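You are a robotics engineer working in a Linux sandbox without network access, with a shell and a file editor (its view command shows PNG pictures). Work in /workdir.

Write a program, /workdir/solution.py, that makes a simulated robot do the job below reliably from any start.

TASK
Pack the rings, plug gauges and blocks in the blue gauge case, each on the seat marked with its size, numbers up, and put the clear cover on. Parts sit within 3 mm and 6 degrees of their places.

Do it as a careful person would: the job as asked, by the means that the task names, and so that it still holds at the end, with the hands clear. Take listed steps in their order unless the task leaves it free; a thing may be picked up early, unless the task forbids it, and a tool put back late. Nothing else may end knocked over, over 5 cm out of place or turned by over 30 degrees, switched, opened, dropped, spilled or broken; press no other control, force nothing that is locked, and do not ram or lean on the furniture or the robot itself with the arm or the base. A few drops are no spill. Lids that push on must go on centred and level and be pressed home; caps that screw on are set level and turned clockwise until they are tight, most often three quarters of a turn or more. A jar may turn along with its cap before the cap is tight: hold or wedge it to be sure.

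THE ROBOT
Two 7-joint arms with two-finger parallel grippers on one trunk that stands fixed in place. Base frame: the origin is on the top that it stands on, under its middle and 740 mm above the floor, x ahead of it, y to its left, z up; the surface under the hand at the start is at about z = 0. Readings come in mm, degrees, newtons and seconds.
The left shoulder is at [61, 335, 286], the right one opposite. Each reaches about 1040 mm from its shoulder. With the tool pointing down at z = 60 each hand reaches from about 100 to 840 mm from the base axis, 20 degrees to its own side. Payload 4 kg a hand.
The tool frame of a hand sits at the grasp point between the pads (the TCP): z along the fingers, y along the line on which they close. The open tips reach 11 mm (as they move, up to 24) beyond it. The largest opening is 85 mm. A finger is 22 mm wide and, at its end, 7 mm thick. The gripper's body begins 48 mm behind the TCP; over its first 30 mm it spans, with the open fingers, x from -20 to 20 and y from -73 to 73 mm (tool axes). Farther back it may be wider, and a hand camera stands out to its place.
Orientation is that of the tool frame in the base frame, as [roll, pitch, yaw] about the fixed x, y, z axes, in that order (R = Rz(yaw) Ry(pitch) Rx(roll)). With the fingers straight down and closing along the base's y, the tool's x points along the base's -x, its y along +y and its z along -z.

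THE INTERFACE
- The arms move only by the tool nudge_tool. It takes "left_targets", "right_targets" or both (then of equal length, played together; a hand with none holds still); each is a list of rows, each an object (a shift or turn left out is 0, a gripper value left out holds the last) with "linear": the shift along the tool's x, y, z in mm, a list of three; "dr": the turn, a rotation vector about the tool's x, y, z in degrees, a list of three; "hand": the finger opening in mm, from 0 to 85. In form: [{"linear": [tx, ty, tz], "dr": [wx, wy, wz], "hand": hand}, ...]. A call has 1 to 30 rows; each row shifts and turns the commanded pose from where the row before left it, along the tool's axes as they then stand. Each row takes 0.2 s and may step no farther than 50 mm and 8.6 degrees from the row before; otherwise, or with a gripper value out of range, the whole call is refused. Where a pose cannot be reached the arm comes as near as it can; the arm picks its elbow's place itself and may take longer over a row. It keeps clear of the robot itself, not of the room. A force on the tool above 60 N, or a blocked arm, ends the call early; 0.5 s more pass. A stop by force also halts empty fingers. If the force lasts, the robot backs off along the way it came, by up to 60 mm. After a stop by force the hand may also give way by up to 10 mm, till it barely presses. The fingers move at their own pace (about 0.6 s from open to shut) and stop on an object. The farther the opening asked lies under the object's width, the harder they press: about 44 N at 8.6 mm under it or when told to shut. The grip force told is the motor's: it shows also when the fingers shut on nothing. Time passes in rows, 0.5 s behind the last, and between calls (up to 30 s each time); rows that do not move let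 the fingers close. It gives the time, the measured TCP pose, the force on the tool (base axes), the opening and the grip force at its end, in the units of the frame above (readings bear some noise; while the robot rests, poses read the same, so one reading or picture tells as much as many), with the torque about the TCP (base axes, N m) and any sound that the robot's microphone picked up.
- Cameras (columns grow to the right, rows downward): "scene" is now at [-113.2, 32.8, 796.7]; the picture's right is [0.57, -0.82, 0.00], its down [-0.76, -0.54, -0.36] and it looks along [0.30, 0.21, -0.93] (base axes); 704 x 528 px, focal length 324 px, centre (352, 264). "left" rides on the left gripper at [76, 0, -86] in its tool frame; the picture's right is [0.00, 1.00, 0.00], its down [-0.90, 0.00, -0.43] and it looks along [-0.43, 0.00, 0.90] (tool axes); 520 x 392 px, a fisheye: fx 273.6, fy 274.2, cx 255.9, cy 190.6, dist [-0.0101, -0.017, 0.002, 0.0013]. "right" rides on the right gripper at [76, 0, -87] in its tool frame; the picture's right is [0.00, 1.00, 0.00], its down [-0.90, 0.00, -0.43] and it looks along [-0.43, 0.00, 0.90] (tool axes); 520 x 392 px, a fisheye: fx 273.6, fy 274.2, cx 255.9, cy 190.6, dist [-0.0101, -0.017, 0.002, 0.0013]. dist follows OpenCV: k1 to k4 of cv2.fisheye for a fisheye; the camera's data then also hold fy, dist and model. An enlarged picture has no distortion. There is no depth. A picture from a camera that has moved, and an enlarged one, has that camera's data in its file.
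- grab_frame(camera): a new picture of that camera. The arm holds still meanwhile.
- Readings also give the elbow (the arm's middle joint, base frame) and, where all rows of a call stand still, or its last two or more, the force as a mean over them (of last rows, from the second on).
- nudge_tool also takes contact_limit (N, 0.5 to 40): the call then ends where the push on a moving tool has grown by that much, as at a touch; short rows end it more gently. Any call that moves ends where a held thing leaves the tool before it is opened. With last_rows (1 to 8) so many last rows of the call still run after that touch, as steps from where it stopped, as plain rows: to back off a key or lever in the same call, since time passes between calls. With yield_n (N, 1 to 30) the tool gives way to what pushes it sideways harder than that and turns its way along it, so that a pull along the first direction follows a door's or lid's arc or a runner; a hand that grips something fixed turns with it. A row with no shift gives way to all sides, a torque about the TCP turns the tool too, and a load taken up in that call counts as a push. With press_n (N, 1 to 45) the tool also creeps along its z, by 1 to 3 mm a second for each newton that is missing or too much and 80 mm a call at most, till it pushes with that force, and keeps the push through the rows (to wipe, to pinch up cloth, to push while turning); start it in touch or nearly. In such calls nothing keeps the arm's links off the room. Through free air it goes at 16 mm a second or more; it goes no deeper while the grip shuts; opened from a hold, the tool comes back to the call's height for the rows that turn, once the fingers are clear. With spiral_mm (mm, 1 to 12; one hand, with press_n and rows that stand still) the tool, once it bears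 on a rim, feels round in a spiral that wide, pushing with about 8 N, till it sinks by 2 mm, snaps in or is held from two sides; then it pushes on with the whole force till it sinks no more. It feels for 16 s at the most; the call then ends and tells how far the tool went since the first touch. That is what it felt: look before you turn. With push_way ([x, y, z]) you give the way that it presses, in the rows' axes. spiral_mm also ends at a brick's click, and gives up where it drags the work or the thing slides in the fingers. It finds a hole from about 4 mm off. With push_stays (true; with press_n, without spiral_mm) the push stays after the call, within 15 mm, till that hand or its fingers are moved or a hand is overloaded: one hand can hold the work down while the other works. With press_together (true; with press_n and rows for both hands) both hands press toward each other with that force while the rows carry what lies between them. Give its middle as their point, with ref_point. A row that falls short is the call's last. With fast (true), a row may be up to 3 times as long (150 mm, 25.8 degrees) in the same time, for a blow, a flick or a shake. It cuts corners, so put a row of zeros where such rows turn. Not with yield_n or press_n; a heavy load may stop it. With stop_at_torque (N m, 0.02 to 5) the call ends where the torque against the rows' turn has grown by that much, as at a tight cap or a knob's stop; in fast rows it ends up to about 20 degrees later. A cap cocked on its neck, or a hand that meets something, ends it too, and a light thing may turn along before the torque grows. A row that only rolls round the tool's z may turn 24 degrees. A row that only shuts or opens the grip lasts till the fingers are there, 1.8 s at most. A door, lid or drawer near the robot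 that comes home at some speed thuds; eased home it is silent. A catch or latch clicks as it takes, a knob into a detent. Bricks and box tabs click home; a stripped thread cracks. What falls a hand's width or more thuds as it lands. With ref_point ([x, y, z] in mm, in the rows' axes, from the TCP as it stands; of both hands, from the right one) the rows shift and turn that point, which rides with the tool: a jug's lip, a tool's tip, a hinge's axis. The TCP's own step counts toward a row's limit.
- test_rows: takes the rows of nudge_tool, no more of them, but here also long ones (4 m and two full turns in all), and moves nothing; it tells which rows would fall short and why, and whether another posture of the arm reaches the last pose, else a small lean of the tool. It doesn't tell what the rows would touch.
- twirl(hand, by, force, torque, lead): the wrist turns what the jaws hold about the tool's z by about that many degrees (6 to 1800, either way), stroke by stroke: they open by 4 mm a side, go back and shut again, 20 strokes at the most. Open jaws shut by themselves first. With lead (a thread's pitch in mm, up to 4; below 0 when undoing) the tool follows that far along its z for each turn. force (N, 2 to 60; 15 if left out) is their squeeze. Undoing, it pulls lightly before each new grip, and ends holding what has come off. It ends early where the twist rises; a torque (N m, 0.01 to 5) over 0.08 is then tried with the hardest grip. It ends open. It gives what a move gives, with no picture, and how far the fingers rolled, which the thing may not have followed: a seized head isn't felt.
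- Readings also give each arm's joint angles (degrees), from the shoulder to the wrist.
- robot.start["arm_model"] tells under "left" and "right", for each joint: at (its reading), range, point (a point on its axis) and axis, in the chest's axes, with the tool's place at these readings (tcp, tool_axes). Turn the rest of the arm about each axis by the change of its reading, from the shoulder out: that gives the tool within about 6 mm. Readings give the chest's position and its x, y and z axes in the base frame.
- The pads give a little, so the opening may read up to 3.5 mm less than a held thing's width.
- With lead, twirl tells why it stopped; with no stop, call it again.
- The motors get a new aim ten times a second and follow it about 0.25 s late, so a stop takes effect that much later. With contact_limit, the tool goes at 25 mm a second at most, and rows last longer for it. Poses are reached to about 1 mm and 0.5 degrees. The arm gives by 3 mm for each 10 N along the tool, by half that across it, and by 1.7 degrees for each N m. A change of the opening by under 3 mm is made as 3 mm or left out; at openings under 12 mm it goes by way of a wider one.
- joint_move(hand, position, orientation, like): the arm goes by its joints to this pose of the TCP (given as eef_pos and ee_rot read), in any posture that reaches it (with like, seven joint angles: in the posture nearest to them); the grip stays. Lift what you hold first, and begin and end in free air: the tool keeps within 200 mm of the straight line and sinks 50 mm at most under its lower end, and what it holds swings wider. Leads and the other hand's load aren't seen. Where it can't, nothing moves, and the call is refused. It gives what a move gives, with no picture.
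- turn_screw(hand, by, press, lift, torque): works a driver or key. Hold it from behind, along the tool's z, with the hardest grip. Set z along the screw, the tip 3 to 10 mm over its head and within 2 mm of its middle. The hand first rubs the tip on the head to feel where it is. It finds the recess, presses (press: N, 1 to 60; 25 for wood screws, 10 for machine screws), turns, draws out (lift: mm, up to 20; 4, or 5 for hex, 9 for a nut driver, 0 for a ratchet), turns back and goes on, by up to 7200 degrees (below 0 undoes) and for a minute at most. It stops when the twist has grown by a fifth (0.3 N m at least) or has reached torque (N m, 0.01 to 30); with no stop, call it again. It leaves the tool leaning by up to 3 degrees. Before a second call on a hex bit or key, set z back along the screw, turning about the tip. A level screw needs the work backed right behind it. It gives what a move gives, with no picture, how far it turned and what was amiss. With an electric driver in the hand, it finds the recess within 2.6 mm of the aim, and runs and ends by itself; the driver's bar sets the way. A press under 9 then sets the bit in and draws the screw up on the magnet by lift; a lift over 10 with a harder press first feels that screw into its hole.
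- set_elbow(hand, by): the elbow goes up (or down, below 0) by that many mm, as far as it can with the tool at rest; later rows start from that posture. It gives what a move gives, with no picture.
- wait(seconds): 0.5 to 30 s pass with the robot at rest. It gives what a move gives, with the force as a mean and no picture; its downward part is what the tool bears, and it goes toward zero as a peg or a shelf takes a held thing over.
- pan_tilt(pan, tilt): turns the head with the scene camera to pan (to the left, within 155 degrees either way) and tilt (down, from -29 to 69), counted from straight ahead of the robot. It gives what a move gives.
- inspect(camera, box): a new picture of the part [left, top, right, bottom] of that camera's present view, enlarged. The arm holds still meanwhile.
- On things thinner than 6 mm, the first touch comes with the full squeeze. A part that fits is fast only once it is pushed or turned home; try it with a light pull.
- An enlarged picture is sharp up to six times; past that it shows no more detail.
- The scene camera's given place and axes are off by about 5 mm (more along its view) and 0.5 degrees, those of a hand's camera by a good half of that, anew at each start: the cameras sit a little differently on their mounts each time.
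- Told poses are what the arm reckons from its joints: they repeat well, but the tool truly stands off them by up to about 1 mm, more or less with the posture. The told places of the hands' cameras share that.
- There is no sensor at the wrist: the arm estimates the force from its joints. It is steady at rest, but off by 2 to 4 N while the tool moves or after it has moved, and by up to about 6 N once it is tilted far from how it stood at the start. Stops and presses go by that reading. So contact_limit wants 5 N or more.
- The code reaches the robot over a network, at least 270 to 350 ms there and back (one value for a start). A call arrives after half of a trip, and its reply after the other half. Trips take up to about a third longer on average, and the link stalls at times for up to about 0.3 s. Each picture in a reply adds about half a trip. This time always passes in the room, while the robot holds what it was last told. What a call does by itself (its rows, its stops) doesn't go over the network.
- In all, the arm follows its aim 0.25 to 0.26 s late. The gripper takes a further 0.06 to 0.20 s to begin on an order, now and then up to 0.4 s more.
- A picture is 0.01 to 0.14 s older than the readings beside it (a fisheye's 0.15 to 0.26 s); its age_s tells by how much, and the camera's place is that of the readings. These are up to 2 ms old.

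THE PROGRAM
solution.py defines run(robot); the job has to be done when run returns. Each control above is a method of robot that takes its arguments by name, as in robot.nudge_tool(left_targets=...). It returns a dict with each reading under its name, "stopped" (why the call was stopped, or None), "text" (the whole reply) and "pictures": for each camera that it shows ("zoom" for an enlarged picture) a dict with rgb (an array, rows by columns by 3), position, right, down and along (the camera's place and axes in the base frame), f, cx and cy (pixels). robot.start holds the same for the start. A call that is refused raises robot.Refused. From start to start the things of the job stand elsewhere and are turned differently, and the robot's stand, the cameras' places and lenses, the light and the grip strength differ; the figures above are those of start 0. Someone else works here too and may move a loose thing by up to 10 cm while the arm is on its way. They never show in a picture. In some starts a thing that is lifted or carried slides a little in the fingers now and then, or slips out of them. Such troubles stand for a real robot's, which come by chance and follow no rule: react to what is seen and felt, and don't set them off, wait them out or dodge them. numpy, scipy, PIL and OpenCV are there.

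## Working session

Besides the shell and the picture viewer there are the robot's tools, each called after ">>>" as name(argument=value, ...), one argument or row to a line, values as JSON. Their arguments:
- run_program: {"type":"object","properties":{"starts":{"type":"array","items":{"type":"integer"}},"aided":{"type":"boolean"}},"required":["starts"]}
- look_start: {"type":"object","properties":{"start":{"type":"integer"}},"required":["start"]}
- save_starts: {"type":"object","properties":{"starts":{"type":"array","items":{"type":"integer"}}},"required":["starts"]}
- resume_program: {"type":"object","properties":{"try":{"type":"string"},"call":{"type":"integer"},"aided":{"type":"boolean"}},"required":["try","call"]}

Start 0 reads:
clock: 0.0
left_eef_pos: [446.6, 109.8, 315.6]
left_ee_rot: [-180.0, 0.0, 179.8]
left_wrist_force: [0.0, 0.0, 0.0]
left_moment: [0.0, 0.0, 0.0]
left_grip_width: 85.1
left_finger_force: 0.2
left_joint angles: [8.9, 21.8, -30.7, 81.1, 11.0, 80.1, 140.6]
left_elbow: [212.0, 313.1, 677.9]
right_eef_pos: [496.2, -222.4, 311.5]
right_ee_rot: [179.9, 0.1, -180.0]
right_wrist_force: [0.0, 0.0, 0.0]
right_moment: [0.0, 0.0, 0.0]
right_grip_width: 85.1
right_finger_force: 0.1
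right_joint angles: [-23.4, 31.8, -63.4, 80.4, 28.3, 84.7, 141.1]
right_elbow: [255.9, -424.1, 646.0]
chest position: [-0.0, -0.1, 285.8]
chest axes: [[1.0, 0.0004, 0.0], [-0.0004, 1.0, 0.0], [0.0, 0.0, 1.0]]
head pan, tilt: [35.1, 68.8]
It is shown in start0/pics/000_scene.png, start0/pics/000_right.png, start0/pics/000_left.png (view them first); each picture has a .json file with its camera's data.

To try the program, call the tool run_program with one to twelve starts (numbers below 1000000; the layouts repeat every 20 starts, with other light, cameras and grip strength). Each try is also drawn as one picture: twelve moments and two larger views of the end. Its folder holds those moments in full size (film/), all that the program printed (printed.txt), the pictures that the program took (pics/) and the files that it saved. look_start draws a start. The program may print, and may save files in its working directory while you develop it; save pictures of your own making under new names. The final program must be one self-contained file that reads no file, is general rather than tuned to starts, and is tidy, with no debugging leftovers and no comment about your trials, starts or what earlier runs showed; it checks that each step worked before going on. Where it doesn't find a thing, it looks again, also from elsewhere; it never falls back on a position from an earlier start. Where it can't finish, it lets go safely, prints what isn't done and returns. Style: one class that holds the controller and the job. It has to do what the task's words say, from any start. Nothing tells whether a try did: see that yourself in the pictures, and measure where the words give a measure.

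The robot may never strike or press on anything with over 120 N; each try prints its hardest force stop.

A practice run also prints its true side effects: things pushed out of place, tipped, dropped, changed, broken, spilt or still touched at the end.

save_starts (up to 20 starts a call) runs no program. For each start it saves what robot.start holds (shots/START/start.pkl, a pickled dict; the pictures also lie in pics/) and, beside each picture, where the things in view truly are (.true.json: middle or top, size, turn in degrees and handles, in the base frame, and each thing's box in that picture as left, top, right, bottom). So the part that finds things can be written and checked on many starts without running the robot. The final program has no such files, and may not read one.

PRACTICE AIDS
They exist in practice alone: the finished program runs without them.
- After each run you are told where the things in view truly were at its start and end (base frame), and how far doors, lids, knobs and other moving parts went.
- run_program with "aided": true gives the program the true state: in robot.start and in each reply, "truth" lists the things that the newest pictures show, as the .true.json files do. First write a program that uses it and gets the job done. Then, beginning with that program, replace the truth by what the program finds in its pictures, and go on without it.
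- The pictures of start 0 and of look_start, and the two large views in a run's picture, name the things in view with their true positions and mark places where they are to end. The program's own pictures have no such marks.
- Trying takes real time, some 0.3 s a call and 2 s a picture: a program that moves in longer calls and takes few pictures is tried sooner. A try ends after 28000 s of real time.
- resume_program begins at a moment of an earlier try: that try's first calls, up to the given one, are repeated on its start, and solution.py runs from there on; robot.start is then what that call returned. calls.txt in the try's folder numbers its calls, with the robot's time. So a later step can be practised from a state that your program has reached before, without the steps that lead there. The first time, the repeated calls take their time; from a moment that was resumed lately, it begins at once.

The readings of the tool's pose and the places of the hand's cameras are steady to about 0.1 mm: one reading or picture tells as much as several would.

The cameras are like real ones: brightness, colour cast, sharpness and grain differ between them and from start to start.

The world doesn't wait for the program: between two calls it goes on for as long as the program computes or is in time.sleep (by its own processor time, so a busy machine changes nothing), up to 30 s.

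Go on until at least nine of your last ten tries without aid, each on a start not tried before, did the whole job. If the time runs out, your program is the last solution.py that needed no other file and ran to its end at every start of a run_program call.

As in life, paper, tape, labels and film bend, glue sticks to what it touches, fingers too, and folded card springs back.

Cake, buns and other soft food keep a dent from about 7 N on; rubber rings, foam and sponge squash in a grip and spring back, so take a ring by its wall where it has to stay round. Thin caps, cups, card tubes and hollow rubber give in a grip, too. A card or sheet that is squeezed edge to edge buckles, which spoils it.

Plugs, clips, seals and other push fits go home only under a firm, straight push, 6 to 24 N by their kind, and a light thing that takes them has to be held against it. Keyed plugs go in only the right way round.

```bash
cd /workdir; ls -laR . | head -50; cat start0/pics/*.json; nproc; free -g; python3 -c "import cv2, numpy, scipy; print(cv2.__version__, numpy.__version__, scipy.__version__)"; pip list 2>/dev/null
```

```text
.:
total 16
drwxr-xr-x  4 agent agent 4096 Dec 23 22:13 .
drwxr-xr-x 22 root  root  4096 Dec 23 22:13 ..
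drwxr-xr-x  2 agent agent 4096 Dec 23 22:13 pics
drwxr-xr-x  3 agent agent 4096 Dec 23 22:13 start0

./pics:
total 8
drwxr-xr-x 2 agent agent 4096 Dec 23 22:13 .
drwxr-xr-x 4 agent agent 4096 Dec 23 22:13 ..

./start0:
total 12
drwxr-xr-x 3 agent agent 4096 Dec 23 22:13 .
drwxr-xr-x 4 agent agent 4096 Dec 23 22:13 ..
drwxr-xr-x 2 agent agent 4096 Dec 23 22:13 pics

./start0/pics:
total 1092
drwxr-xr-x 2 agent agent   4096 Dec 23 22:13 .
drwxr-xr-x 3 agent agent   4096 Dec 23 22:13 ..
-rw-r--r-- 1 agent agent    268 Jan  1  1970 000_left.json
-rw-r--r-- 1 agent agent 263474 Jan  1  1970 000_left.png
-rw-r--r-- 1 agent agent    270 Jan  1  1970 000_right.json
-rw-r--r-- 1 agent agent 265034 Jan  1  1970 000_right.png
-rw-r--r-- 1 agent agent    194 Jan  1  1970 000_scene.json
-rw-r--r-- 1 agent agent 563373 Jan  1  1970 000_scene.png
{"position": [370.8, 109.8, 402.4], "right": [0.0036, 1.0, -0.0018], "down": [0.9025, -0.0024, 0.4305], "along": [0.4305, -0.0031, -0.9026], "f": 273.6, "cx": 255.9, "cy": 190.6, "fy": 274.2, "dist": [-0.0101, -0.017, 0.002, 0.0013], "model": "fisheye", "age_s": 0.17}{"position": [419.3, -221.4, 397.8], "right": [0.0002, 1.0, -0.0001], "down": [0.9021, -0.0002, 0.4317], "along": [0.4317, -0.0002, -0.9021], "f": 273.6, "cx": 255.9, "cy": 190.6, "fy": 274.2, "dist": [-0.0101, -0.017, 0.002, 0.0013], "model": "fisheye", "age_s": 0.176}{"position": [-113.2, 32.8, 796.7], "right": [0.5747, -0.8184, 0.0], "down": [-0.7627, -0.5357, -0.3624], "along": [0.2965, 0.2083, -0.932], "f": 324.1, "cx": 352.0, "cy": 264.0, "age_s": 0.078}2
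               total        used        free      shared  buff/cache   available
Mem:               3           0           3           0           0           3
Swap:              0           0           0
4.12.0 2.3.5 1.16.1
```

View /workdir/start0/pics/000_scene.png

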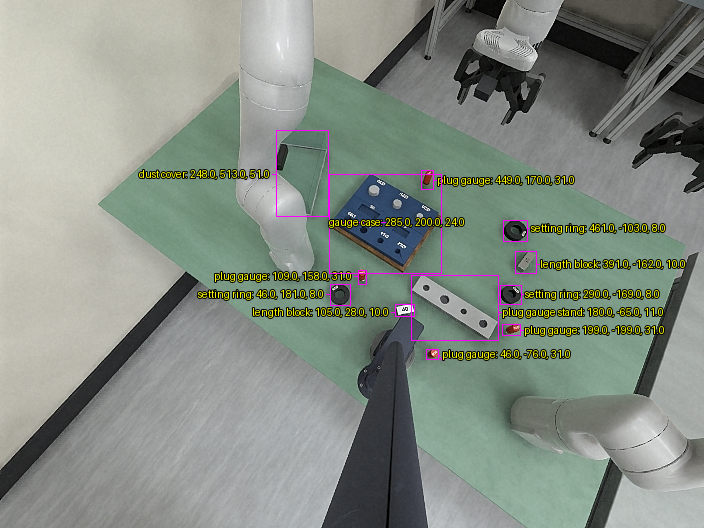

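View /workdir/start0/pics/000_right.png

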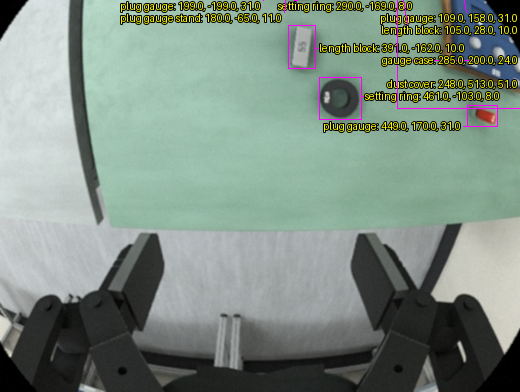

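View /workdir/start0/pics/000_left.png

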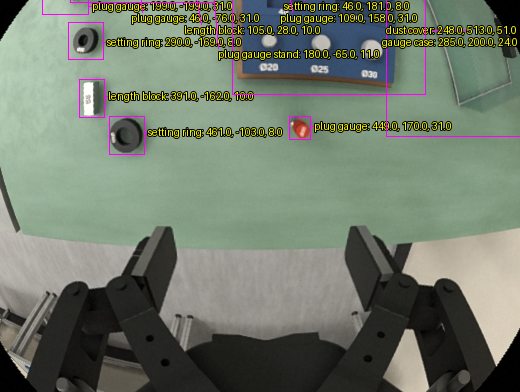

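>>> save_starts(
  starts=[0,1,2,3,4,5,6,7,8,9,10,11,12,13,14,15,16,17,18,19],
)

```text
shots/0: start.pkl, pics/000_scene.true.json, pics/000_right.true.json, pics/000_left.true.json
shots/1: start.pkl, pics/000_scene.true.json, pics/000_right.true.json, pics/000_left.true.json
shots/2: start.pkl, pics/000_scene.true.json, pics/000_right.true.json, pics/000_left.true.json
shots/3: start.pkl, pics/000_scene.true.json, pics/000_right.true.json, pics/000_left.true.json
shots/4: start.pkl, pics/000_scene.true.json, pics/000_right.true.json, pics/000_left.true.json
shots/5: start.pkl, pics/000_scene.true.json, pics/000_right.true.json, pics/000_left.true.json
shots/6: start.pkl, pics/000_scene.true.json, pics/000_right.true.json, pics/000_left.true.json
shots/7: start.pkl, pics/000_scene.true.json, pics/000_right.true.json, pics/000_left.true.json
shots/8: start.pkl, pics/000_scene.true.json, pics/000_right.true.json, pics/000_left.true.json
shots/9: start.pkl, pics/000_scene.true.json, pics/000_right.true.json, pics/000_left.true.json
shots/10: start.pkl, pics/000_scene.true.json, pics/000_right.true.json, pics/000_left.true.json
shots/11: start.pkl, pics/000_scene.true.json, pics/000_right.true.json, pics/000_left.true.json
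shots/12: start.pkl, pics/000_scene.true.json, pics/000_right.true.json, pics/000_left.true.json
shots/13: start.pkl, pics/000_scene.true.json, pics/000_right.true.json, pics/000_left.true.json
shots/14: start.pkl, pics/000_scene.true.json, pics/000_right.true.json, pics/000_left.true.json
shots/15: start.pkl, pics/000_scene.true.json, pics/000_right.true.json, pics/000_left.true.json
shots/16: start.pkl, pics/000_scene.true.json, pics/000_right.true.json, pics/000_left.true.json
shots/17: start.pkl, pics/000_scene.true.json, pics/000_right.true.json, pics/000_left.true.json
shots/18: start.pkl, pics/000_scene.true.json, pics/000_right.true.json, pics/000_left.true.json
shots/19: start.pkl, pics/000_scene.true.json, pics/000_right.true.json, pics/000_left.true.json
```

>>> look_start(
  start=1,
)

```text
clock: 0.0
left_eef_pos: [434.9, 149.2, 278.6]
left_ee_rot: [-180.0, 0.0, -179.9]
left_wrist_force: [0.0, 0.0, 0.0]
left_moment: [0.0, 0.0, 0.0]
left_grip_width: 85.3
left_finger_force: 0.0
left_joint angles: [-1.5, 20.5, -37.7, 91.4, 13.0, 72.5, 141.6]
left_elbow: [203.0, 341.0, 681.1]
right_eef_pos: [468.5, -275.8, 265.1]
right_ee_rot: [180.0, 0.1, -180.0]
right_wrist_force: [0.0, 0.0, 0.0]
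right_moment: [0.0, 0.0, 0.0]
right_grip_width: 85.3
right_finger_force: 0.0
right_joint angles: [-39.5, 40.6, -83.0, 93.4, 40.6, 82.8, 132.6]
right_elbow: [260.9, -510.0, 610.1]
chest position: [0.0, -0.0, 285.5]
chest axes: [[1.0, 0.0004, 0.0], [-0.0004, 1.0, 0.0], [0.0, 0.0, 1.0]]
head pan, tilt: [9.5, 68.8]
pictures: runs/002_start1/pics/000_scene.png, runs/002_start1/pics/000_right.png, runs/002_start1/pics/000_left.png
```

```bash
cd /workdir; cat shots/0/pics/000_scene.true.json; echo; python3 -c "
import pickle
d=pickle.load(open('shots/0/start.pkl','rb'))
for k,v in d.items():
    if k=='pictures':
        for c,p in v.items(): print(c,{a:(b if a!='rgb' else b.shape) for a,b in p.items()})
    else: print(k,repr(v))
"; ls shots/0/pics
```

```text
{"time_s": 0.0, "things": [{"name": "setting ring", "centre": [290.0, -169.0, 8.0], "size": [45.0, 45.0, 16.0], "yaw": 73.0, "tilt": 0, "foot_top_z": [0.0, 16.0], "box": [500, 285, 521, 304]}, {"name": "setting ring", "centre": [46.0, 181.0, 8.0], "size": [50.0, 50.0, 16.0], "yaw": 161.0, "tilt": 0, "foot_top_z": [0.0, 16.0], "box": [330, 284, 350, 305]}, {"name": "setting ring", "centre": [461.0, -103.0, 8.0], "size": [56.0, 56.0, 16.0], "yaw": -1.0, "tilt": 0, "foot_top_z": [0.0, 16.0], "box": [503, 220, 527, 241]}, {"name": "plug gauge", "centre": [199.0, -199.0, 31.0], "size": [17.0, 17.0, 62.0], "yaw": 138.0, "tilt": 0, "foot_top_z": [0.0, 62.0], "box": [502, 324, 520, 335]}, {"name": "plug gauge", "centre": [46.0, -76.0, 31.0], "size": [17.0, 17.0, 62.0], "yaw": -19.0, "tilt": 0, "foot_top_z": [0.0, 62.0], "box": [426, 349, 438, 359]}, {"name": "plug gauge", "centre": [109.0, 158.0, 31.0], "size": [17.0, 17.0, 62.0], "yaw": -50.0, "tilt": 0, "foot_top_z": [0.0, 62.0], "box": [358, 270, 366, 284]}, {"name": "plug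 gauge", "centre": [449.0, 170.0, 31.0], "size": [20.0, 20.0, 62.0], "yaw": 165.0, "tilt": 0, "foot_top_z": [0.0, 62.0], "box": [421, 170, 433, 189]}, {"name": "length block", "centre": [105.0, 28.0, 10.0], "size": [40.0, 20.0, 20.0], "yaw": -43.0, "tilt": 0, "foot_top_z": [0.0, 20.0], "box": [395, 304, 414, 316]}, {"name": "length block", "centre": [391.0, -162.0, 10.0], "size": [55.0, 20.0, 20.0], "yaw": 174.0, "tilt": 0, "foot_top_z": [0.0, 20.0], "box": [515, 251, 536, 273]}, {"name": "dust cover", "centre": [248.0, 513.0, 51.0], "size": [229.0, 189.0, 102.0], "yaw": -155.0, "tilt": 0, "foot_top_z": [0.0, 102.0], "box": [276, 130, 328, 216]}, {"name": "gauge case", "centre": [285.0, 200.0, 24.0], "size": [236.0, 196.0, 48.0], "yaw": 90.0, "tilt": 0, "foot_top_z": [0.0, 48.0], "box": [329, 174, 441, 273]}, {"name": "plug gauge stand", "centre": [180.0, -65.0, 11.0], "size": [210.0, 50.0, 22.0], "yaw": 90.0, "tilt": 0, "foot_top_z": [0.0, 22.0], "box": [411, 275, 498, 340]}]}
stopped None
text 'clock: 0.0\nleft_eef_pos: [446.6, 109.8, 315.6]\nleft_ee_rot: [-180.0, 0.0, 179.8]\nleft_wrist_force: [0.0, 0.0, 0.0]\nleft_moment: [0.0, 0.0, 0.0]\nleft_grip_width: 85.1\nleft_finger_force: 0.2\nleft_joint angles: [8.9, 21.8, -30.7, 81.1, 11.0, 80.1, 140.6]\nleft_elbow: [212.0, 313.1, 677.9]\nright_eef_pos: [496.2, -222.4, 311.5]\nright_ee_rot: [179.9, 0.1, -180.0]\nright_wrist_force: [0.0, 0.0, 0.0]\nright_moment: [0.0, 0.0, 0.0]\nright_grip_width: 85.1\nright_finger_force: 0.1\nright_joint angles: [-23.4, 31.8, -63.4, 80.4, 28.3, 84.7, 141.1]\nright_elbow: [255.9, -424.1, 646.0]\nchest position: [-0.0, -0.1, 285.8]\nchest axes: [[1.0, 0.0004, 0.0], [-0.0004, 1.0, 0.0], [0.0, 0.0, 1.0]]\nhead pan, tilt: [35.1, 68.8]'
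clock 0.0
left_eef_pos [446.6, 109.8, 315.6]
left_ee_rot [-180.0, 0.0, 179.8]
left_wrist_force [0.0, 0.0, 0.0]
left_moment [0.0, 0.0, 0.0]
left_grip_width 85.1
left_finger_force 0.2
left_joint angles [8.9, 21.8, -30.7, 81.1, 11.0, 80.1, 140.6]
left_elbow [212.0, 313.1, 677.9]
right_eef_pos [496.2, -222.4, 311.5]
right_ee_rot [179.9, 0.1, -180.0]
right_wrist_force [0.0, 0.0, 0.0]
right_moment [0.0, 0.0, 0.0]
right_grip_width 85.1
right_finger_force 0.1
right_joint angles [-23.4, 31.8, -63.4, 80.4, 28.3, 84.7, 141.1]
right_elbow [255.9, -424.1, 646.0]
chest position [-0.0, -0.1, 285.8]
chest axes [[1.0, 0.0004, 0.0], [-0.0004, 1.0, 0.0], [0.0, 0.0, 1.0]]
head pan, tilt [35.1, 68.8]
scene {'position': array([-113.2,   32.8,  796.7]), 'right': array([ 0.5747, -0.8184,  0.    ]), 'down': array([-0.7627, -0.5357, -0.3624]), 'along': array([ 0.2965,  0.2083, -0.932 ]), 'f': 324.1, 'cx': 352.0, 'cy': 264.0, 'age_s': 0.078, 'rgb': (528, 704, 3)}
right {'position': array([ 419.3, -221.4,  397.8]), 'right': array([ 2.e-04,  1.e+00, -1.e-04]), 'down': array([ 9.021e-01, -2.000e-04,  4.317e-01]), 'along': array([ 4.317e-01, -2.000e-04, -9.021e-01]), 'f': 273.6, 'cx': 255.9, 'cy': 190.6, 'fy': 274.2, 'dist': array([-0.0101, -0.017 ,  0.002 ,  0.0013]), 'model': 'fisheye', 'age_s': 0.176, 'rgb': (392, 520, 3)}
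left {'position': array([370.8, 109.8, 402.4]), 'right': array([ 0.0036,  1.    , -0.0018]), 'down': array([ 0.9025, -0.0024,  0.4305]), 'along': array([ 0.4305, -0.0031, -0.9026]), 'f': 273.6, 'cx': 255.9, 'cy': 190.6, 'fy': 274.2, 'dist': array([-0.0101, -0.017 ,  0.002 ,  0.0013]), 'model': 'fisheye', 'age_s': 0.17, 'rgb': (392, 520, 3)}
arm_model {'left': {'at': [8.89, 21.76, -30.66, 81.08, 11.04, 80.11, 140.57], 'range': [[-175.0, 175.0], [-126.0, 126.0], [-175.0, 175.0], [2.0, 145.0], [-175.0, 175.0], [-117.0, 117.0], [-175.0, 175.0]], 'point': [[60.0, 330.0, -128.3], [60.8, 335.3, 0.0], [138.9, 329.6, 195.4], [212.1, 312.6, 392.0], [366.4, 176.6, 357.5], [446.7, 109.9, 339.4], [446.6, 109.6, 171.9]], 'axis': [[0.0, 0.0, -1.0], [0.1545, 0.988, 0.0], [0.3663, -0.0573, 0.9287], [0.6007, 0.7768, -0.1891], [0.7587, -0.6285, -0.1712], [0.6378, 0.7702, -0.0005], [0.0001, -0.0007, -1.0]], 'slides': [False, False, False, False, False, False, False], 'tcp': [446.6, 109.5, 29.9], 'tool_axes': [[-1.0, 0.0035, -0.0001], [0.0035, 1.0, -0.0007], [0.0001, -0.0007, -1.0]]}, 'right': {'at': [-23.42, 31.79, -63.44, 80.39, 28.25, 84.72, 141.08], 'range': [[-175.0, 175.0], [-126.0, 126.0], [-175.0, 175.0], [2.0, 145.0], [-175.0, 175.0], [-117.0, 117.0], [-175.0, 175.0]], 'point': [[60.0, -330.0, -128.3], [57.9, -334.9, 0.0], [157.0, -384.8, 178.9], [255.4, -424.3, 360.7], [413.7, -289.4, 344.8], [495.6, -223.1, 335.3], [495.8, -222.8, 167.8]], 'axis': [[0.0, 0.0, 1.0], [0.3974, 0.9176, 0.0], [-0.4834, 0.2094, -0.85], [-0.52, 0.7124, 0.4712], [-0.775, -0.6254, 0.0903], [-0.628, 0.7782, -0.0002], [-0.0014, -0.0009, 1.0]], 'slides': [False, False, False, False, False, False, False], 'tcp': [496.0, -222.6, 25.8], 'tool_axes': [[-1.0, 0.0002, -0.0014], [0.0002, 1.0, 0.0009], [0.0014, 0.0009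, -1.0]]}}
000_left.json
000_left.png
000_left.true.json
000_right.json
000_right.png
000_right.true.json
000_scene.json
000_scene.png
000_scene.true.json
```

View /workdir/runs/002_start1/pics/000_scene.png

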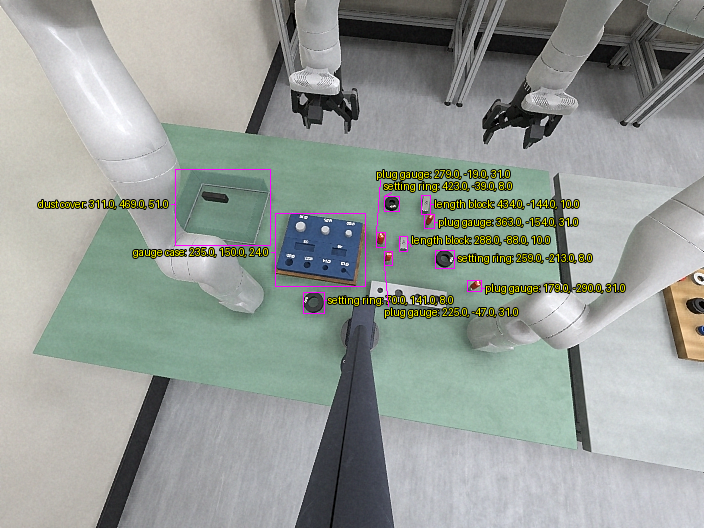

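```bash
cd /workdir; python3 -c "
import json
for s in range(20):
    T={}
    for c in ['scene','left','right']:
        for t in json.load(open(f'shots/{s}/pics/000_{c}.true.json'))['things']:
            T[(t['name'],tuple(t['centre']))]=t
    print('--',s)
    for t in T.values(): print('  ',t['name'],t['centre'],t['size'],t['yaw'],t['tilt'],{k:v for k,v in t.items() if k not in('name','centre','size','yaw','tilt','box','foot_top_z')})
"
python3 -c "
import pickle,cv2,numpy as np
for g in range(2):
  ims=[]
  for s in range(g*10,g*10+10):
    d=pickle.load(open(f'shots/{s}/start.pkl','rb'))
    im=d['pictures']['scene']['rgb'][60:420,60:660,::-1].copy()
    cv2.putText(im,str(s),(5,25),0,1,(0,0,255),2)
    ims.append(im)
  ims+=[ims[0]*0]*2
  cv2.imwrite(f'pics/m{g}.png',np.vstack([np.hstack(ims[i*3:i*3+3]) for i in range(4)]))
"
```

```text
-- 0
   setting ring [290.0, -169.0, 8.0] [45.0, 45.0, 16.0] 73.0 0 {}
   setting ring [46.0, 181.0, 8.0] [50.0, 50.0, 16.0] 161.0 0 {}
   setting ring [461.0, -103.0, 8.0] [56.0, 56.0, 16.0] -1.0 0 {}
   plug gauge [199.0, -199.0, 31.0] [17.0, 17.0, 62.0] 138.0 0 {}
   plug gauge [46.0, -76.0, 31.0] [17.0, 17.0, 62.0] -19.0 0 {}
   plug gauge [109.0, 158.0, 31.0] [17.0, 17.0, 62.0] -50.0 0 {}
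   plug gauge [449.0, 170.0, 31.0] [20.0, 20.0, 62.0] 165.0 0 {}
   length block [105.0, 28.0, 10.0] [40.0, 20.0, 20.0] -43.0 0 {}
   length block [391.0, -162.0, 10.0] [55.0, 20.0, 20.0] 174.0 0 {}
   dust cover [248.0, 513.0, 51.0] [229.0, 189.0, 102.0] -155.0 0 {}
   gauge case [285.0, 200.0, 24.0] [236.0, 196.0, 48.0] 90.0 0 {}
   plug gauge stand [180.0, -65.0, 11.0] [210.0, 50.0, 22.0] 90.0 0 {}
-- 1
   setting ring [423.0, -39.0, 8.0] [45.0, 45.0, 16.0] -72.0 0 {}
   setting ring [259.0, -213.0, 8.0] [50.0, 50.0, 16.0] -8.0 0 {}
   setting ring [70.0, 141.0, 8.0] [56.0, 56.0, 16.0] 172.0 0 {}
   plug gauge [179.0, -290.0, 31.0] [17.0, 17.0, 62.0] -168.0 0 {}
   plug gauge [363.0, -154.0, 31.0] [17.0, 17.0, 62.0] -24.0 0 {}
   plug gauge [225.0, -47.0, 31.0] [17.0, 17.0, 62.0] 89.0 0 {}
   plug gauge [279.0, -19.0, 31.0] [20.0, 20.0, 62.0] 39.0 0 {}
   length block [288.0, -88.0, 10.0] [40.0, 20.0, 20.0] -177.0 0 {}
   length block [434.0, -144.0, 10.0] [55.0, 20.0, 20.0] 178.0 0 {}
   dust cover [311.0, 469.0, 51.0] [229.0, 189.0, 102.0] -89.0 0 {}
   gauge case [235.0, 150.0, 24.0] [236.0, 196.0, 48.0] 90.0 0 {}
-- 2
   setting ring [534.0, -193.0, 8.0] [45.0, 45.0, 16.0] -68.0 0 {}
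   setting ring [401.0, 9.0, 8.0] [50.0, 50.0, 16.0] -88.0 0 {}
   setting ring [313.0, -8.0, 8.0] [56.0, 56.0, 16.0] 127.0 0 {}
   plug gauge [488.0, -51.0, 31.0] [17.0, 17.0, 62.0] -143.0 0 {}
   plug gauge [127.0, 25.0, 31.0] [17.0, 17.0, 62.0] -143.0 0 {}
   plug gauge [358.0, -167.0, 31.0] [17.0, 17.0, 62.0] 168.0 0 {}
   plug gauge [305.0, -289.0, 31.0] [20.0, 20.0, 62.0] -75.0 0 {}
   length block [147.0, -148.0, 10.0] [40.0, 20.0, 20.0] -94.0 0 {}
   length block [129.0, 113.0, 10.0] [55.0, 20.0, 20.0] 19.0 0 {}
   dust cover [378.0, 517.0, 51.0] [229.0, 189.0, 102.0] -162.0 0 {}
   gauge case [335.0, 200.0, 24.0] [236.0, 196.0, 48.0] 90.0 0 {}
   plug gauge stand [230.0, -65.0, 11.0] [210.0, 50.0, 22.0] 90.0 0 {}
-- 3
   setting ring [282.0, -200.0, 8.0] [45.0, 45.0, 16.0] -14.0 0 {}
   setting ring [125.0, 3.0, 8.0] [50.0, 50.0, 16.0] -144.0 0 {}
   setting ring [522.0, 55.0, 8.0] [56.0, 56.0, 16.0] -116.0 0 {}
   plug gauge [487.0, 164.0, 31.0] [17.0, 17.0, 62.0] -162.0 0 {}
   plug gauge [186.0, 102.0, 31.0] [17.0, 17.0, 62.0] 112.0 0 {}
   plug gauge [318.0, -28.0, 31.0] [17.0, 17.0, 62.0] 73.0 0 {}
   plug gauge [178.0, 224.0, 31.0] [20.0, 20.0, 62.0] -16.0 0 {}
   length block [475.0, -122.0, 10.0] [40.0, 20.0, 20.0] -14.0 0 {}
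   length block [307.0, 49.0, 10.0] [55.0, 20.0, 20.0] 102.0 0 {}
   dust cover [309.0, 589.0, 51.0] [229.0, 189.0, 102.0] 133.0 0 {}
   plug gauge stand [230.0, -15.0, 11.0] [210.0, 50.0, 22.0] 90.0 0 {}
   gauge case [335.0, 250.0, 24.0] [236.0, 196.0, 48.0] 90.0 0 {}
-- 4
   setting ring [508.0, -183.0, 8.0] [45.0, 45.0, 16.0] -36.0 0 {}
   setting ring [153.0, 136.0, 8.0] [50.0, 50.0, 16.0] -90.0 0 {}
   setting ring [618.0, -87.0, 8.0] [56.0, 56.0, 16.0] -114.0 0 {}
   plug gauge [244.0, 108.0, 31.0] [17.0, 17.0, 62.0] -114.0 0 {}
   plug gauge [222.0, -9.0, 31.0] [17.0, 17.0, 62.0] 97.0 0 {}
   plug gauge [80.0, 21.0, 31.0] [17.0, 17.0, 62.0] -33.0 0 {}
   plug gauge [89.0, -22.0, 31.0] [20.0, 20.0, 62.0] -83.0 0 {}
   length block [250.0, 204.0, 10.0] [40.0, 20.0, 20.0] 163.0 0 {}
   length block [415.0, 279.0, 10.0] [55.0, 20.0, 20.0] -21.0 0 {}
   dust cover [341.0, -560.0, 51.0] [229.0, 189.0, 102.0] 109.0 0 {}
   plug gauge stand [420.0, 65.0, 11.0] [210.0, 50.0, 22.0] -90.0 0 {}
   gauge case [315.0, -200.0, 24.0] [236.0, 196.0, 48.0] -90.0 0 {}
-- 5
   setting ring [144.0, -122.0, 8.0] [45.0, 45.0, 16.0] -140.0 0 {}
   setting ring [314.0, -167.0, 8.0] [50.0, 50.0, 16.0] 51.0 0 {}
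   setting ring [421.0, -100.0, 8.0] [56.0, 56.0, 16.0] 164.0 0 {}
   plug gauge [67.0, -128.0, 31.0] [17.0, 17.0, 62.0] -96.0 0 {}
   plug gauge [306.0, -226.0, 31.0] [17.0, 17.0, 62.0] -92.0 0 {}
   plug gauge [144.0, -21.0, 31.0] [17.0, 17.0, 62.0] -41.0 0 {}
   plug gauge [468.0, -215.0, 31.0] [20.0, 20.0, 62.0] 155.0 0 {}
   length block [377.0, -8.0, 10.0] [40.0, 20.0, 20.0] -52.0 0 {}
   length block [457.0, 35.0, 10.0] [55.0, 20.0, 20.0] -105.0 0 {}
   dust cover [323.0, 518.0, 51.0] [229.0, 189.0, 102.0] 75.0 0 {}
   gauge case [335.0, 200.0, 24.0] [236.0, 196.0, 48.0] 90.0 0 {}
   plug gauge stand [230.0, -65.0, 11.0] [210.0, 50.0, 22.0] 90.0 0 {}
-- 6
   setting ring [13.0, -118.0, 8.0] [45.0, 45.0, 16.0] -137.0 0 {}
   setting ring [271.0, -141.0, 8.0] [50.0, 50.0, 16.0] 64.0 0 {}
   setting ring [351.0, -21.0, 8.0] [56.0, 56.0, 16.0] 76.0 0 {}
   plug gauge [249.0, -42.0, 31.0] [17.0, 17.0, 62.0] -135.0 0 {}
   plug gauge [557.0, -37.0, 31.0] [17.0, 17.0, 62.0] 62.0 0 {}
   plug gauge [501.0, 107.0, 31.0] [17.0, 17.0, 62.0] -103.0 0 {}
   plug gauge [278.0, 45.0, 31.0] [20.0, 20.0, 62.0] 35.0 0 {}
   length block [349.0, -130.0, 10.0] [40.0, 20.0, 20.0] -53.0 0 {}
   length block [107.0, 210.0, 10.0] [55.0, 20.0, 20.0] 63.0 0 {}
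   dust cover [324.0, 509.0, 51.0] [229.0, 189.0, 102.0] -129.0 0 {}
   plug gauge stand [180.0, -65.0, 11.0] [210.0, 50.0, 22.0] 90.0 0 {}
   gauge case [285.0, 200.0, 24.0] [236.0, 196.0, 48.0] 90.0 0 {}
-- 7
   setting ring [475.0, 231.0, 8.0] [45.0, 45.0, 16.0] 168.0 0 {}
   setting ring [324.0, 102.0, 8.0] [50.0, 50.0, 16.0] -9.0 0 {}
   setting ring [287.0, 15.0, 8.0] [56.0, 56.0, 16.0] 12.0 0 {}
   plug gauge [201.0, 54.0, 31.0] [17.0, 17.0, 62.0] -104.0 0 {}
   plug gauge [476.0, -8.0, 31.0] [17.0, 17.0, 62.0] 173.0 0 {}
   plug gauge [377.0, -1.0, 31.0] [17.0, 17.0, 62.0] 37.0 0 {}
   plug gauge [543.0, 41.0, 31.0] [20.0, 20.0, 62.0] -86.0 0 {}
   length block [177.0, -19.0, 10.0] [40.0, 20.0, 20.0] -164.0 0 {}
   length block [607.0, 189.0, 10.0] [55.0, 20.0, 20.0] 134.0 0 {}
   dust cover [311.0, -464.0, 51.0] [229.0, 189.0, 102.0] 168.0 0 {}
   plug gauge stand [420.0, 65.0, 11.0] [210.0, 50.0, 22.0] -90.0 0 {}
   gauge case [315.0, -200.0, 24.0] [236.0, 196.0, 48.0] -90.0 0 {}
-- 8
   setting ring [346.0, -5.0, 8.0] [45.0, 45.0, 16.0] 164.0 0 {}
   setting ring [551.0, 248.0, 8.0] [50.0, 50.0, 16.0] -54.0 0 {}
   setting ring [321.0, 116.0, 8.0] [56.0, 56.0, 16.0] 162.0 0 {}
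   plug gauge [254.0, -51.0, 31.0] [17.0, 17.0, 62.0] 169.0 0 {}
   plug gauge [462.0, 72.0, 31.0] [17.0, 17.0, 62.0] -24.0 0 {}
   plug gauge [521.0, 30.0, 31.0] [17.0, 17.0, 62.0] -37.0 0 {}
   plug gauge [452.0, 211.0, 31.0] [20.0, 20.0, 62.0] -1.0 0 {}
   length block [287.0, -117.0, 10.0] [40.0, 20.0, 20.0] -50.0 0 {}
   length block [196.0, -172.0, 10.0] [55.0, 20.0, 20.0] 17.0 0 {}
   dust cover [148.0, 548.0, 51.0] [229.0, 189.0, 102.0] -170.0 0 {}
   gauge case [285.0, 300.0, 24.0] [236.0, 196.0, 48.0] 90.0 0 {}
   plug gauge stand [180.0, 35.0, 11.0] [210.0, 50.0, 22.0] 90.0 0 {}
-- 9
   setting ring [119.0, -37.0, 8.0] [45.0, 45.0, 16.0] 61.0 0 {}
   setting ring [493.0, -62.0, 8.0] [50.0, 50.0, 16.0] 4.0 0 {}
   setting ring [539.0, 53.0, 8.0] [56.0, 56.0, 16.0] 89.0 0 {}
   plug gauge [309.0, -173.0, 31.0] [17.0, 17.0, 62.0] 171.0 0 {}
   plug gauge [257.0, -241.0, 31.0] [17.0, 17.0, 62.0] -12.0 0 {}
   plug gauge [340.0, -129.0, 31.0] [17.0, 17.0, 62.0] -144.0 0 {}
   plug gauge [440.0, -140.0, 31.0] [20.0, 20.0, 62.0] -5.0 0 {}
   length block [392.0, -88.0, 10.0] [40.0, 20.0, 20.0] 106.0 0 {}
   length block [118.0, 80.0, 10.0] [55.0, 20.0, 20.0] -114.0 0 {}
   dust cover [434.0, 486.0, 51.0] [229.0, 189.0, 102.0] 160.0 0 {}
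   gauge case [335.0, 200.0, 24.0] [236.0, 196.0, 48.0] 90.0 0 {}
   plug gauge stand [230.0, -65.0, 11.0] [210.0, 50.0, 22.0] 90.0 0 {}
-- 10
   setting ring [597.0, 140.0, 8.0] [45.0, 45.0, 16.0] 96.0 0 {}
   setting ring [501.0, 119.0, 8.0] [50.0, 50.0, 16.0] 109.0 0 {}
   setting ring [153.0, 21.0, 8.0] [56.0, 56.0, 16.0] -120.0 0 {}
   plug gauge [446.0, -48.0, 31.0] [17.0, 17.0, 62.0] -54.0 0 {}
   plug gauge [315.0, -266.0, 31.0] [17.0, 17.0, 62.0] 169.0 0 {}
   plug gauge [184.0, 281.0, 31.0] [17.0, 17.0, 62.0] 121.0 0 {}
   plug gauge [246.0, 144.0, 31.0] [20.0, 20.0, 62.0] -146.0 0 {}
   length block [358.0, 278.0, 10.0] [40.0, 20.0, 20.0] 103.0 0 {}
   length block [254.0, 205.0, 10.0] [55.0, 20.0, 20.0] -62.0 0 {}
   dust cover [407.0, -441.0, 51.0] [229.0, 189.0, 102.0] 151.0 0 {}
   plug gauge stand [420.0, 165.0, 11.0] [210.0, 50.0, 22.0] -90.0 0 {}
   gauge case [315.0, -100.0, 24.0] [236.0, 196.0, 48.0] -90.0 0 {}
-- 11
   setting ring [288.0, -7.0, 8.0] [45.0, 45.0, 16.0] -40.0 0 {}
   setting ring [329.0, 289.0, 8.0] [50.0, 50.0, 16.0] -114.0 0 {}
   setting ring [96.0, 185.0, 8.0] [56.0, 56.0, 16.0] 103.0 0 {}
   plug gauge [301.0, 81.0, 31.0] [17.0, 17.0, 62.0] -95.0 0 {}
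   plug gauge [613.0, -68.0, 31.0] [17.0, 17.0, 62.0] 17.0 0 {}
   plug gauge [221.0, 113.0, 31.0] [17.0, 17.0, 62.0] 176.0 0 {}
   plug gauge [421.0, 202.0, 31.0] [20.0, 20.0, 62.0] -69.0 0 {}
   length block [176.0, 159.0, 10.0] [40.0, 20.0, 20.0] 119.0 0 {}
   length block [556.0, 124.0, 10.0] [55.0, 20.0, 20.0] -80.0 0 {}
   dust cover [419.0, -479.0, 51.0] [229.0, 189.0, 102.0] 20.0 0 {}
   gauge case [315.0, -200.0, 24.0] [236.0, 196.0, 48.0] -90.0 0 {}
   plug gauge stand [420.0, 65.0, 11.0] [210.0, 50.0, 22.0] -90.0 0 {}
-- 12
   setting ring [303.0, -108.0, 8.0] [45.0, 45.0, 16.0] 15.0 0 {}
   setting ring [-36.0, 189.0, 8.0] [50.0, 50.0, 16.0] -31.0 0 {}
   setting ring [279.0, -10.0, 8.0] [56.0, 56.0, 16.0] -105.0 0 {}
   plug gauge [0.0, 288.0, 31.0] [17.0, 17.0, 62.0] 164.0 0 {}
   plug gauge [291.0, -169.0, 31.0] [17.0, 17.0, 62.0] -77.0 0 {}
   plug gauge [-67.0, 105.0, 31.0] [17.0, 17.0, 62.0] 108.0 0 {}
   plug gauge [267.0, 90.0, 31.0] [20.0, 20.0, 62.0] 80.0 0 {}
   length block [227.0, -98.0, 10.0] [40.0, 20.0, 20.0] 62.0 0 {}
   length block [393.0, -126.0, 10.0] [55.0, 20.0, 20.0] 122.0 0 {}
   dust cover [291.0, 542.0, 51.0] [229.0, 189.0, 102.0] 23.0 0 {}
   gauge case [235.0, 250.0, 24.0] [236.0, 196.0, 48.0] 90.0 0 {}
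   plug gauge stand [130.0, -15.0, 11.0] [210.0, 50.0, 22.0] 90.0 0 {}
-- 13
   setting ring [231.0, 18.0, 8.0] [45.0, 45.0, 16.0] 113.0 0 {}
   setting ring [166.0, -66.0, 8.0] [50.0, 50.0, 16.0] 156.0 0 {}
   setting ring [506.0, -160.0, 8.0] [56.0, 56.0, 16.0] 61.0 0 {}
   plug gauge [43.0, -70.0, 31.0] [17.0, 17.0, 62.0] -6.0 0 {}
   plug gauge [443.0, 211.0, 31.0] [17.0, 17.0, 62.0] -169.0 0 {}
   plug gauge [355.0, 250.0, 31.0] [17.0, 17.0, 62.0] 19.0 0 {}
   plug gauge [454.0, -341.0, 31.0] [20.0, 20.0, 62.0] -68.0 0 {}
   length block [267.0, 175.0, 10.0] [40.0, 20.0, 20.0] -77.0 0 {}
   length block [118.0, 117.0, 10.0] [55.0, 20.0, 20.0] 11.0 0 {}
   dust cover [418.0, -515.0, 51.0] [229.0, 189.0, 102.0] 39.0 0 {}
   plug gauge stand [420.0, 65.0, 11.0] [210.0, 50.0, 22.0] -90.0 0 {}
   gauge case [315.0, -200.0, 24.0] [236.0, 196.0, 48.0] -90.0 0 {}
-- 14
   setting ring [155.0, 33.0, 8.0] [45.0, 45.0, 16.0] -33.0 0 {}
   setting ring [421.0, -253.0, 8.0] [50.0, 50.0, 16.0] 68.0 0 {}
   setting ring [496.0, 10.0, 8.0] [56.0, 56.0, 16.0] -175.0 0 {}
   plug gauge [227.0, 37.0, 31.0] [17.0, 17.0, 62.0] -73.0 0 {}
   plug gauge [418.0, 154.0, 31.0] [17.0, 17.0, 62.0] 77.0 0 {}
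   plug gauge [297.0, -32.0, 31.0] [17.0, 17.0, 62.0] -17.0 0 {}
   plug gauge [255.0, -90.0, 31.0] [20.0, 20.0, 62.0] 92.0 0 {}
   length block [70.0, -74.0, 10.0] [40.0, 20.0, 20.0] -64.0 0 {}
   length block [263.0, 210.0, 10.0] [55.0, 20.0, 20.0] 175.0 0 {}
   dust cover [186.0, -545.0, 51.0] [229.0, 189.0, 102.0] -129.0 0 {}
   plug gauge stand [370.0, 15.0, 11.0] [210.0, 50.0, 22.0] -90.0 0 {}
   gauge case [265.0, -250.0, 24.0] [236.0, 196.0, 48.0] -90.0 0 {}
-- 15
   setting ring [542.0, -166.0, 8.0] [45.0, 45.0, 16.0] 158.0 0 {}
   setting ring [104.0, -43.0, 8.0] [50.0, 50.0, 16.0] 109.0 0 {}
   setting ring [113.0, -230.0, 8.0] [56.0, 56.0, 16.0] 35.0 0 {}
   plug gauge [280.0, -73.0, 31.0] [17.0, 17.0, 62.0] -166.0 0 {}
   plug gauge [458.0, -158.0, 31.0] [17.0, 17.0, 62.0] -139.0 0 {}
   plug gauge [358.0, -256.0, 31.0] [17.0, 17.0, 62.0] -55.0 0 {}
   plug gauge [465.0, -285.0, 31.0] [20.0, 20.0, 62.0] -32.0 0 {}
   length block [361.0, -181.0, 10.0] [40.0, 20.0, 20.0] 70.0 0 {}
   length block [516.0, 187.0, 10.0] [55.0, 20.0, 20.0] 39.0 0 {}
   dust cover [257.0, 507.0, 51.0] [229.0, 189.0, 102.0] -11.0 0 {}
   gauge case [335.0, 150.0, 24.0] [236.0, 196.0, 48.0] 90.0 0 {}
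   plug gauge stand [230.0, -115.0, 11.0] [210.0, 50.0, 22.0] 90.0 0 {}
-- 16
   setting ring [581.0, 81.0, 8.0] [45.0, 45.0, 16.0] 172.0 0 {}
   setting ring [133.0, -68.0, 8.0] [50.0, 50.0, 16.0] 140.0 0 {}
   setting ring [415.0, -222.0, 8.0] [56.0, 56.0, 16.0] -4.0 0 {}
   plug gauge [425.0, -18.0, 31.0] [17.0, 17.0, 62.0] -99.0 0 {}
   plug gauge [324.0, 103.0, 31.0] [17.0, 17.0, 62.0] 130.0 0 {}
   plug gauge [132.0, 161.0, 31.0] [17.0, 17.0, 62.0] 56.0 0 {}
   plug gauge [190.0, 184.0, 31.0] [20.0, 20.0, 62.0] 76.0 0 {}
   length block [333.0, 29.0, 10.0] [40.0, 20.0, 20.0] 123.0 0 {}
   length block [499.0, -78.0, 10.0] [55.0, 20.0, 20.0] -122.0 0 {}
   dust cover [279.0, 504.0, 51.0] [229.0, 189.0, 102.0] -169.0 0 {}
   gauge case [335.0, 250.0, 24.0] [236.0, 196.0, 48.0] 90.0 0 {}
   plug gauge stand [230.0, -15.0, 11.0] [210.0, 50.0, 22.0] 90.0 0 {}
-- 17
   setting ring [530.0, 206.0, 8.0] [45.0, 45.0, 16.0] -126.0 0 {}
   setting ring [505.0, -121.0, 8.0] [50.0, 50.0, 16.0] -176.0 0 {}
   setting ring [295.0, 148.0, 8.0] [56.0, 56.0, 16.0] 167.0 0 {}
   plug gauge [609.0, 47.0, 31.0] [17.0, 17.0, 62.0] 91.0 0 {}
   plug gauge [437.0, -221.0, 31.0] [17.0, 17.0, 62.0] -174.0 0 {}
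   plug gauge [171.0, 5.0, 31.0] [17.0, 17.0, 62.0] 144.0 0 {}
   plug gauge [306.0, -35.0, 31.0] [20.0, 20.0, 62.0] -130.0 0 {}
   length block [233.0, -33.0, 10.0] [40.0, 20.0, 20.0] -127.0 0 {}
   length block [124.0, -191.0, 10.0] [55.0, 20.0, 20.0] -157.0 0 {}
   dust cover [434.0, -516.0, 51.0] [229.0, 189.0, 102.0] -152.0 0 {}
   plug gauge stand [420.0, 65.0, 11.0] [210.0, 50.0, 22.0] -90.0 0 {}
   gauge case [315.0, -200.0, 24.0] [236.0, 196.0, 48.0] -90.0 0 {}
-- 18
   setting ring [169.0, 252.0, 8.0] [45.0, 45.0, 16.0] 70.0 0 {}
   setting ring [106.0, -81.0, 8.0] [50.0, 50.0, 16.0] -112.0 0 {}
   setting ring [483.0, -81.0, 8.0] [56.0, 56.0, 16.0] 174.0 0 {}
   plug gauge [170.0, 110.0, 31.0] [17.0, 17.0, 62.0] 142.0 0 {}
   plug gauge [534.0, 223.0, 31.0] [17.0, 17.0, 62.0] -131.0 0 {}
   plug gauge [446.0, 22.0, 31.0] [17.0, 17.0, 62.0] 34.0 0 {}
   plug gauge [342.0, 41.0, 31.0] [20.0, 20.0, 62.0] -28.0 0 {}
   length block [193.0, 164.0, 10.0] [40.0, 20.0, 20.0] -106.0 0 {}
   length block [169.0, -207.0, 10.0] [55.0, 20.0, 20.0] -24.0 0 {}
   dust cover [449.0, 551.0, 51.0] [229.0, 189.0, 102.0] 43.0 0 {}
   gauge case [335.0, 250.0, 24.0] [236.0, 196.0, 48.0] 90.0 0 {}
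   plug gauge stand [230.0, -15.0, 11.0] [210.0, 50.0, 22.0] 90.0 0 {}
-- 19
   setting ring [236.0, 104.0, 8.0] [45.0, 45.0, 16.0] 178.0 0 {}
   setting ring [389.0, 242.0, 8.0] [50.0, 50.0, 16.0] 120.0 0 {}
   setting ring [140.0, -25.0, 8.0] [56.0, 56.0, 16.0] 74.0 0 {}
   plug gauge [483.0, 123.0, 31.0] [17.0, 17.0, 62.0] 0.0 0 {}
   plug gauge [532.0, -200.0, 31.0] [17.0, 17.0, 62.0] -96.0 0 {}
   plug gauge [225.0, 169.0, 31.0] [17.0, 17.0, 62.0] -159.0 0 {}
   plug gauge [353.0, 91.0, 31.0] [20.0, 20.0, 62.0] -120.0 0 {}
   length block [216.0, 30.0, 10.0] [40.0, 20.0, 20.0] 87.0 0 {}
   length block [478.0, -130.0, 10.0] [55.0, 20.0, 20.0] 64.0 0 {}
   dust cover [387.0, -546.0, 51.0] [229.0, 189.0, 102.0] 58.0 0 {}
   gauge case [315.0, -200.0, 24.0] [236.0, 196.0, 48.0] -90.0 0 {}
   plug gauge stand [420.0, 65.0, 11.0] [210.0, 50.0, 22.0] -90.0 0 {}
```

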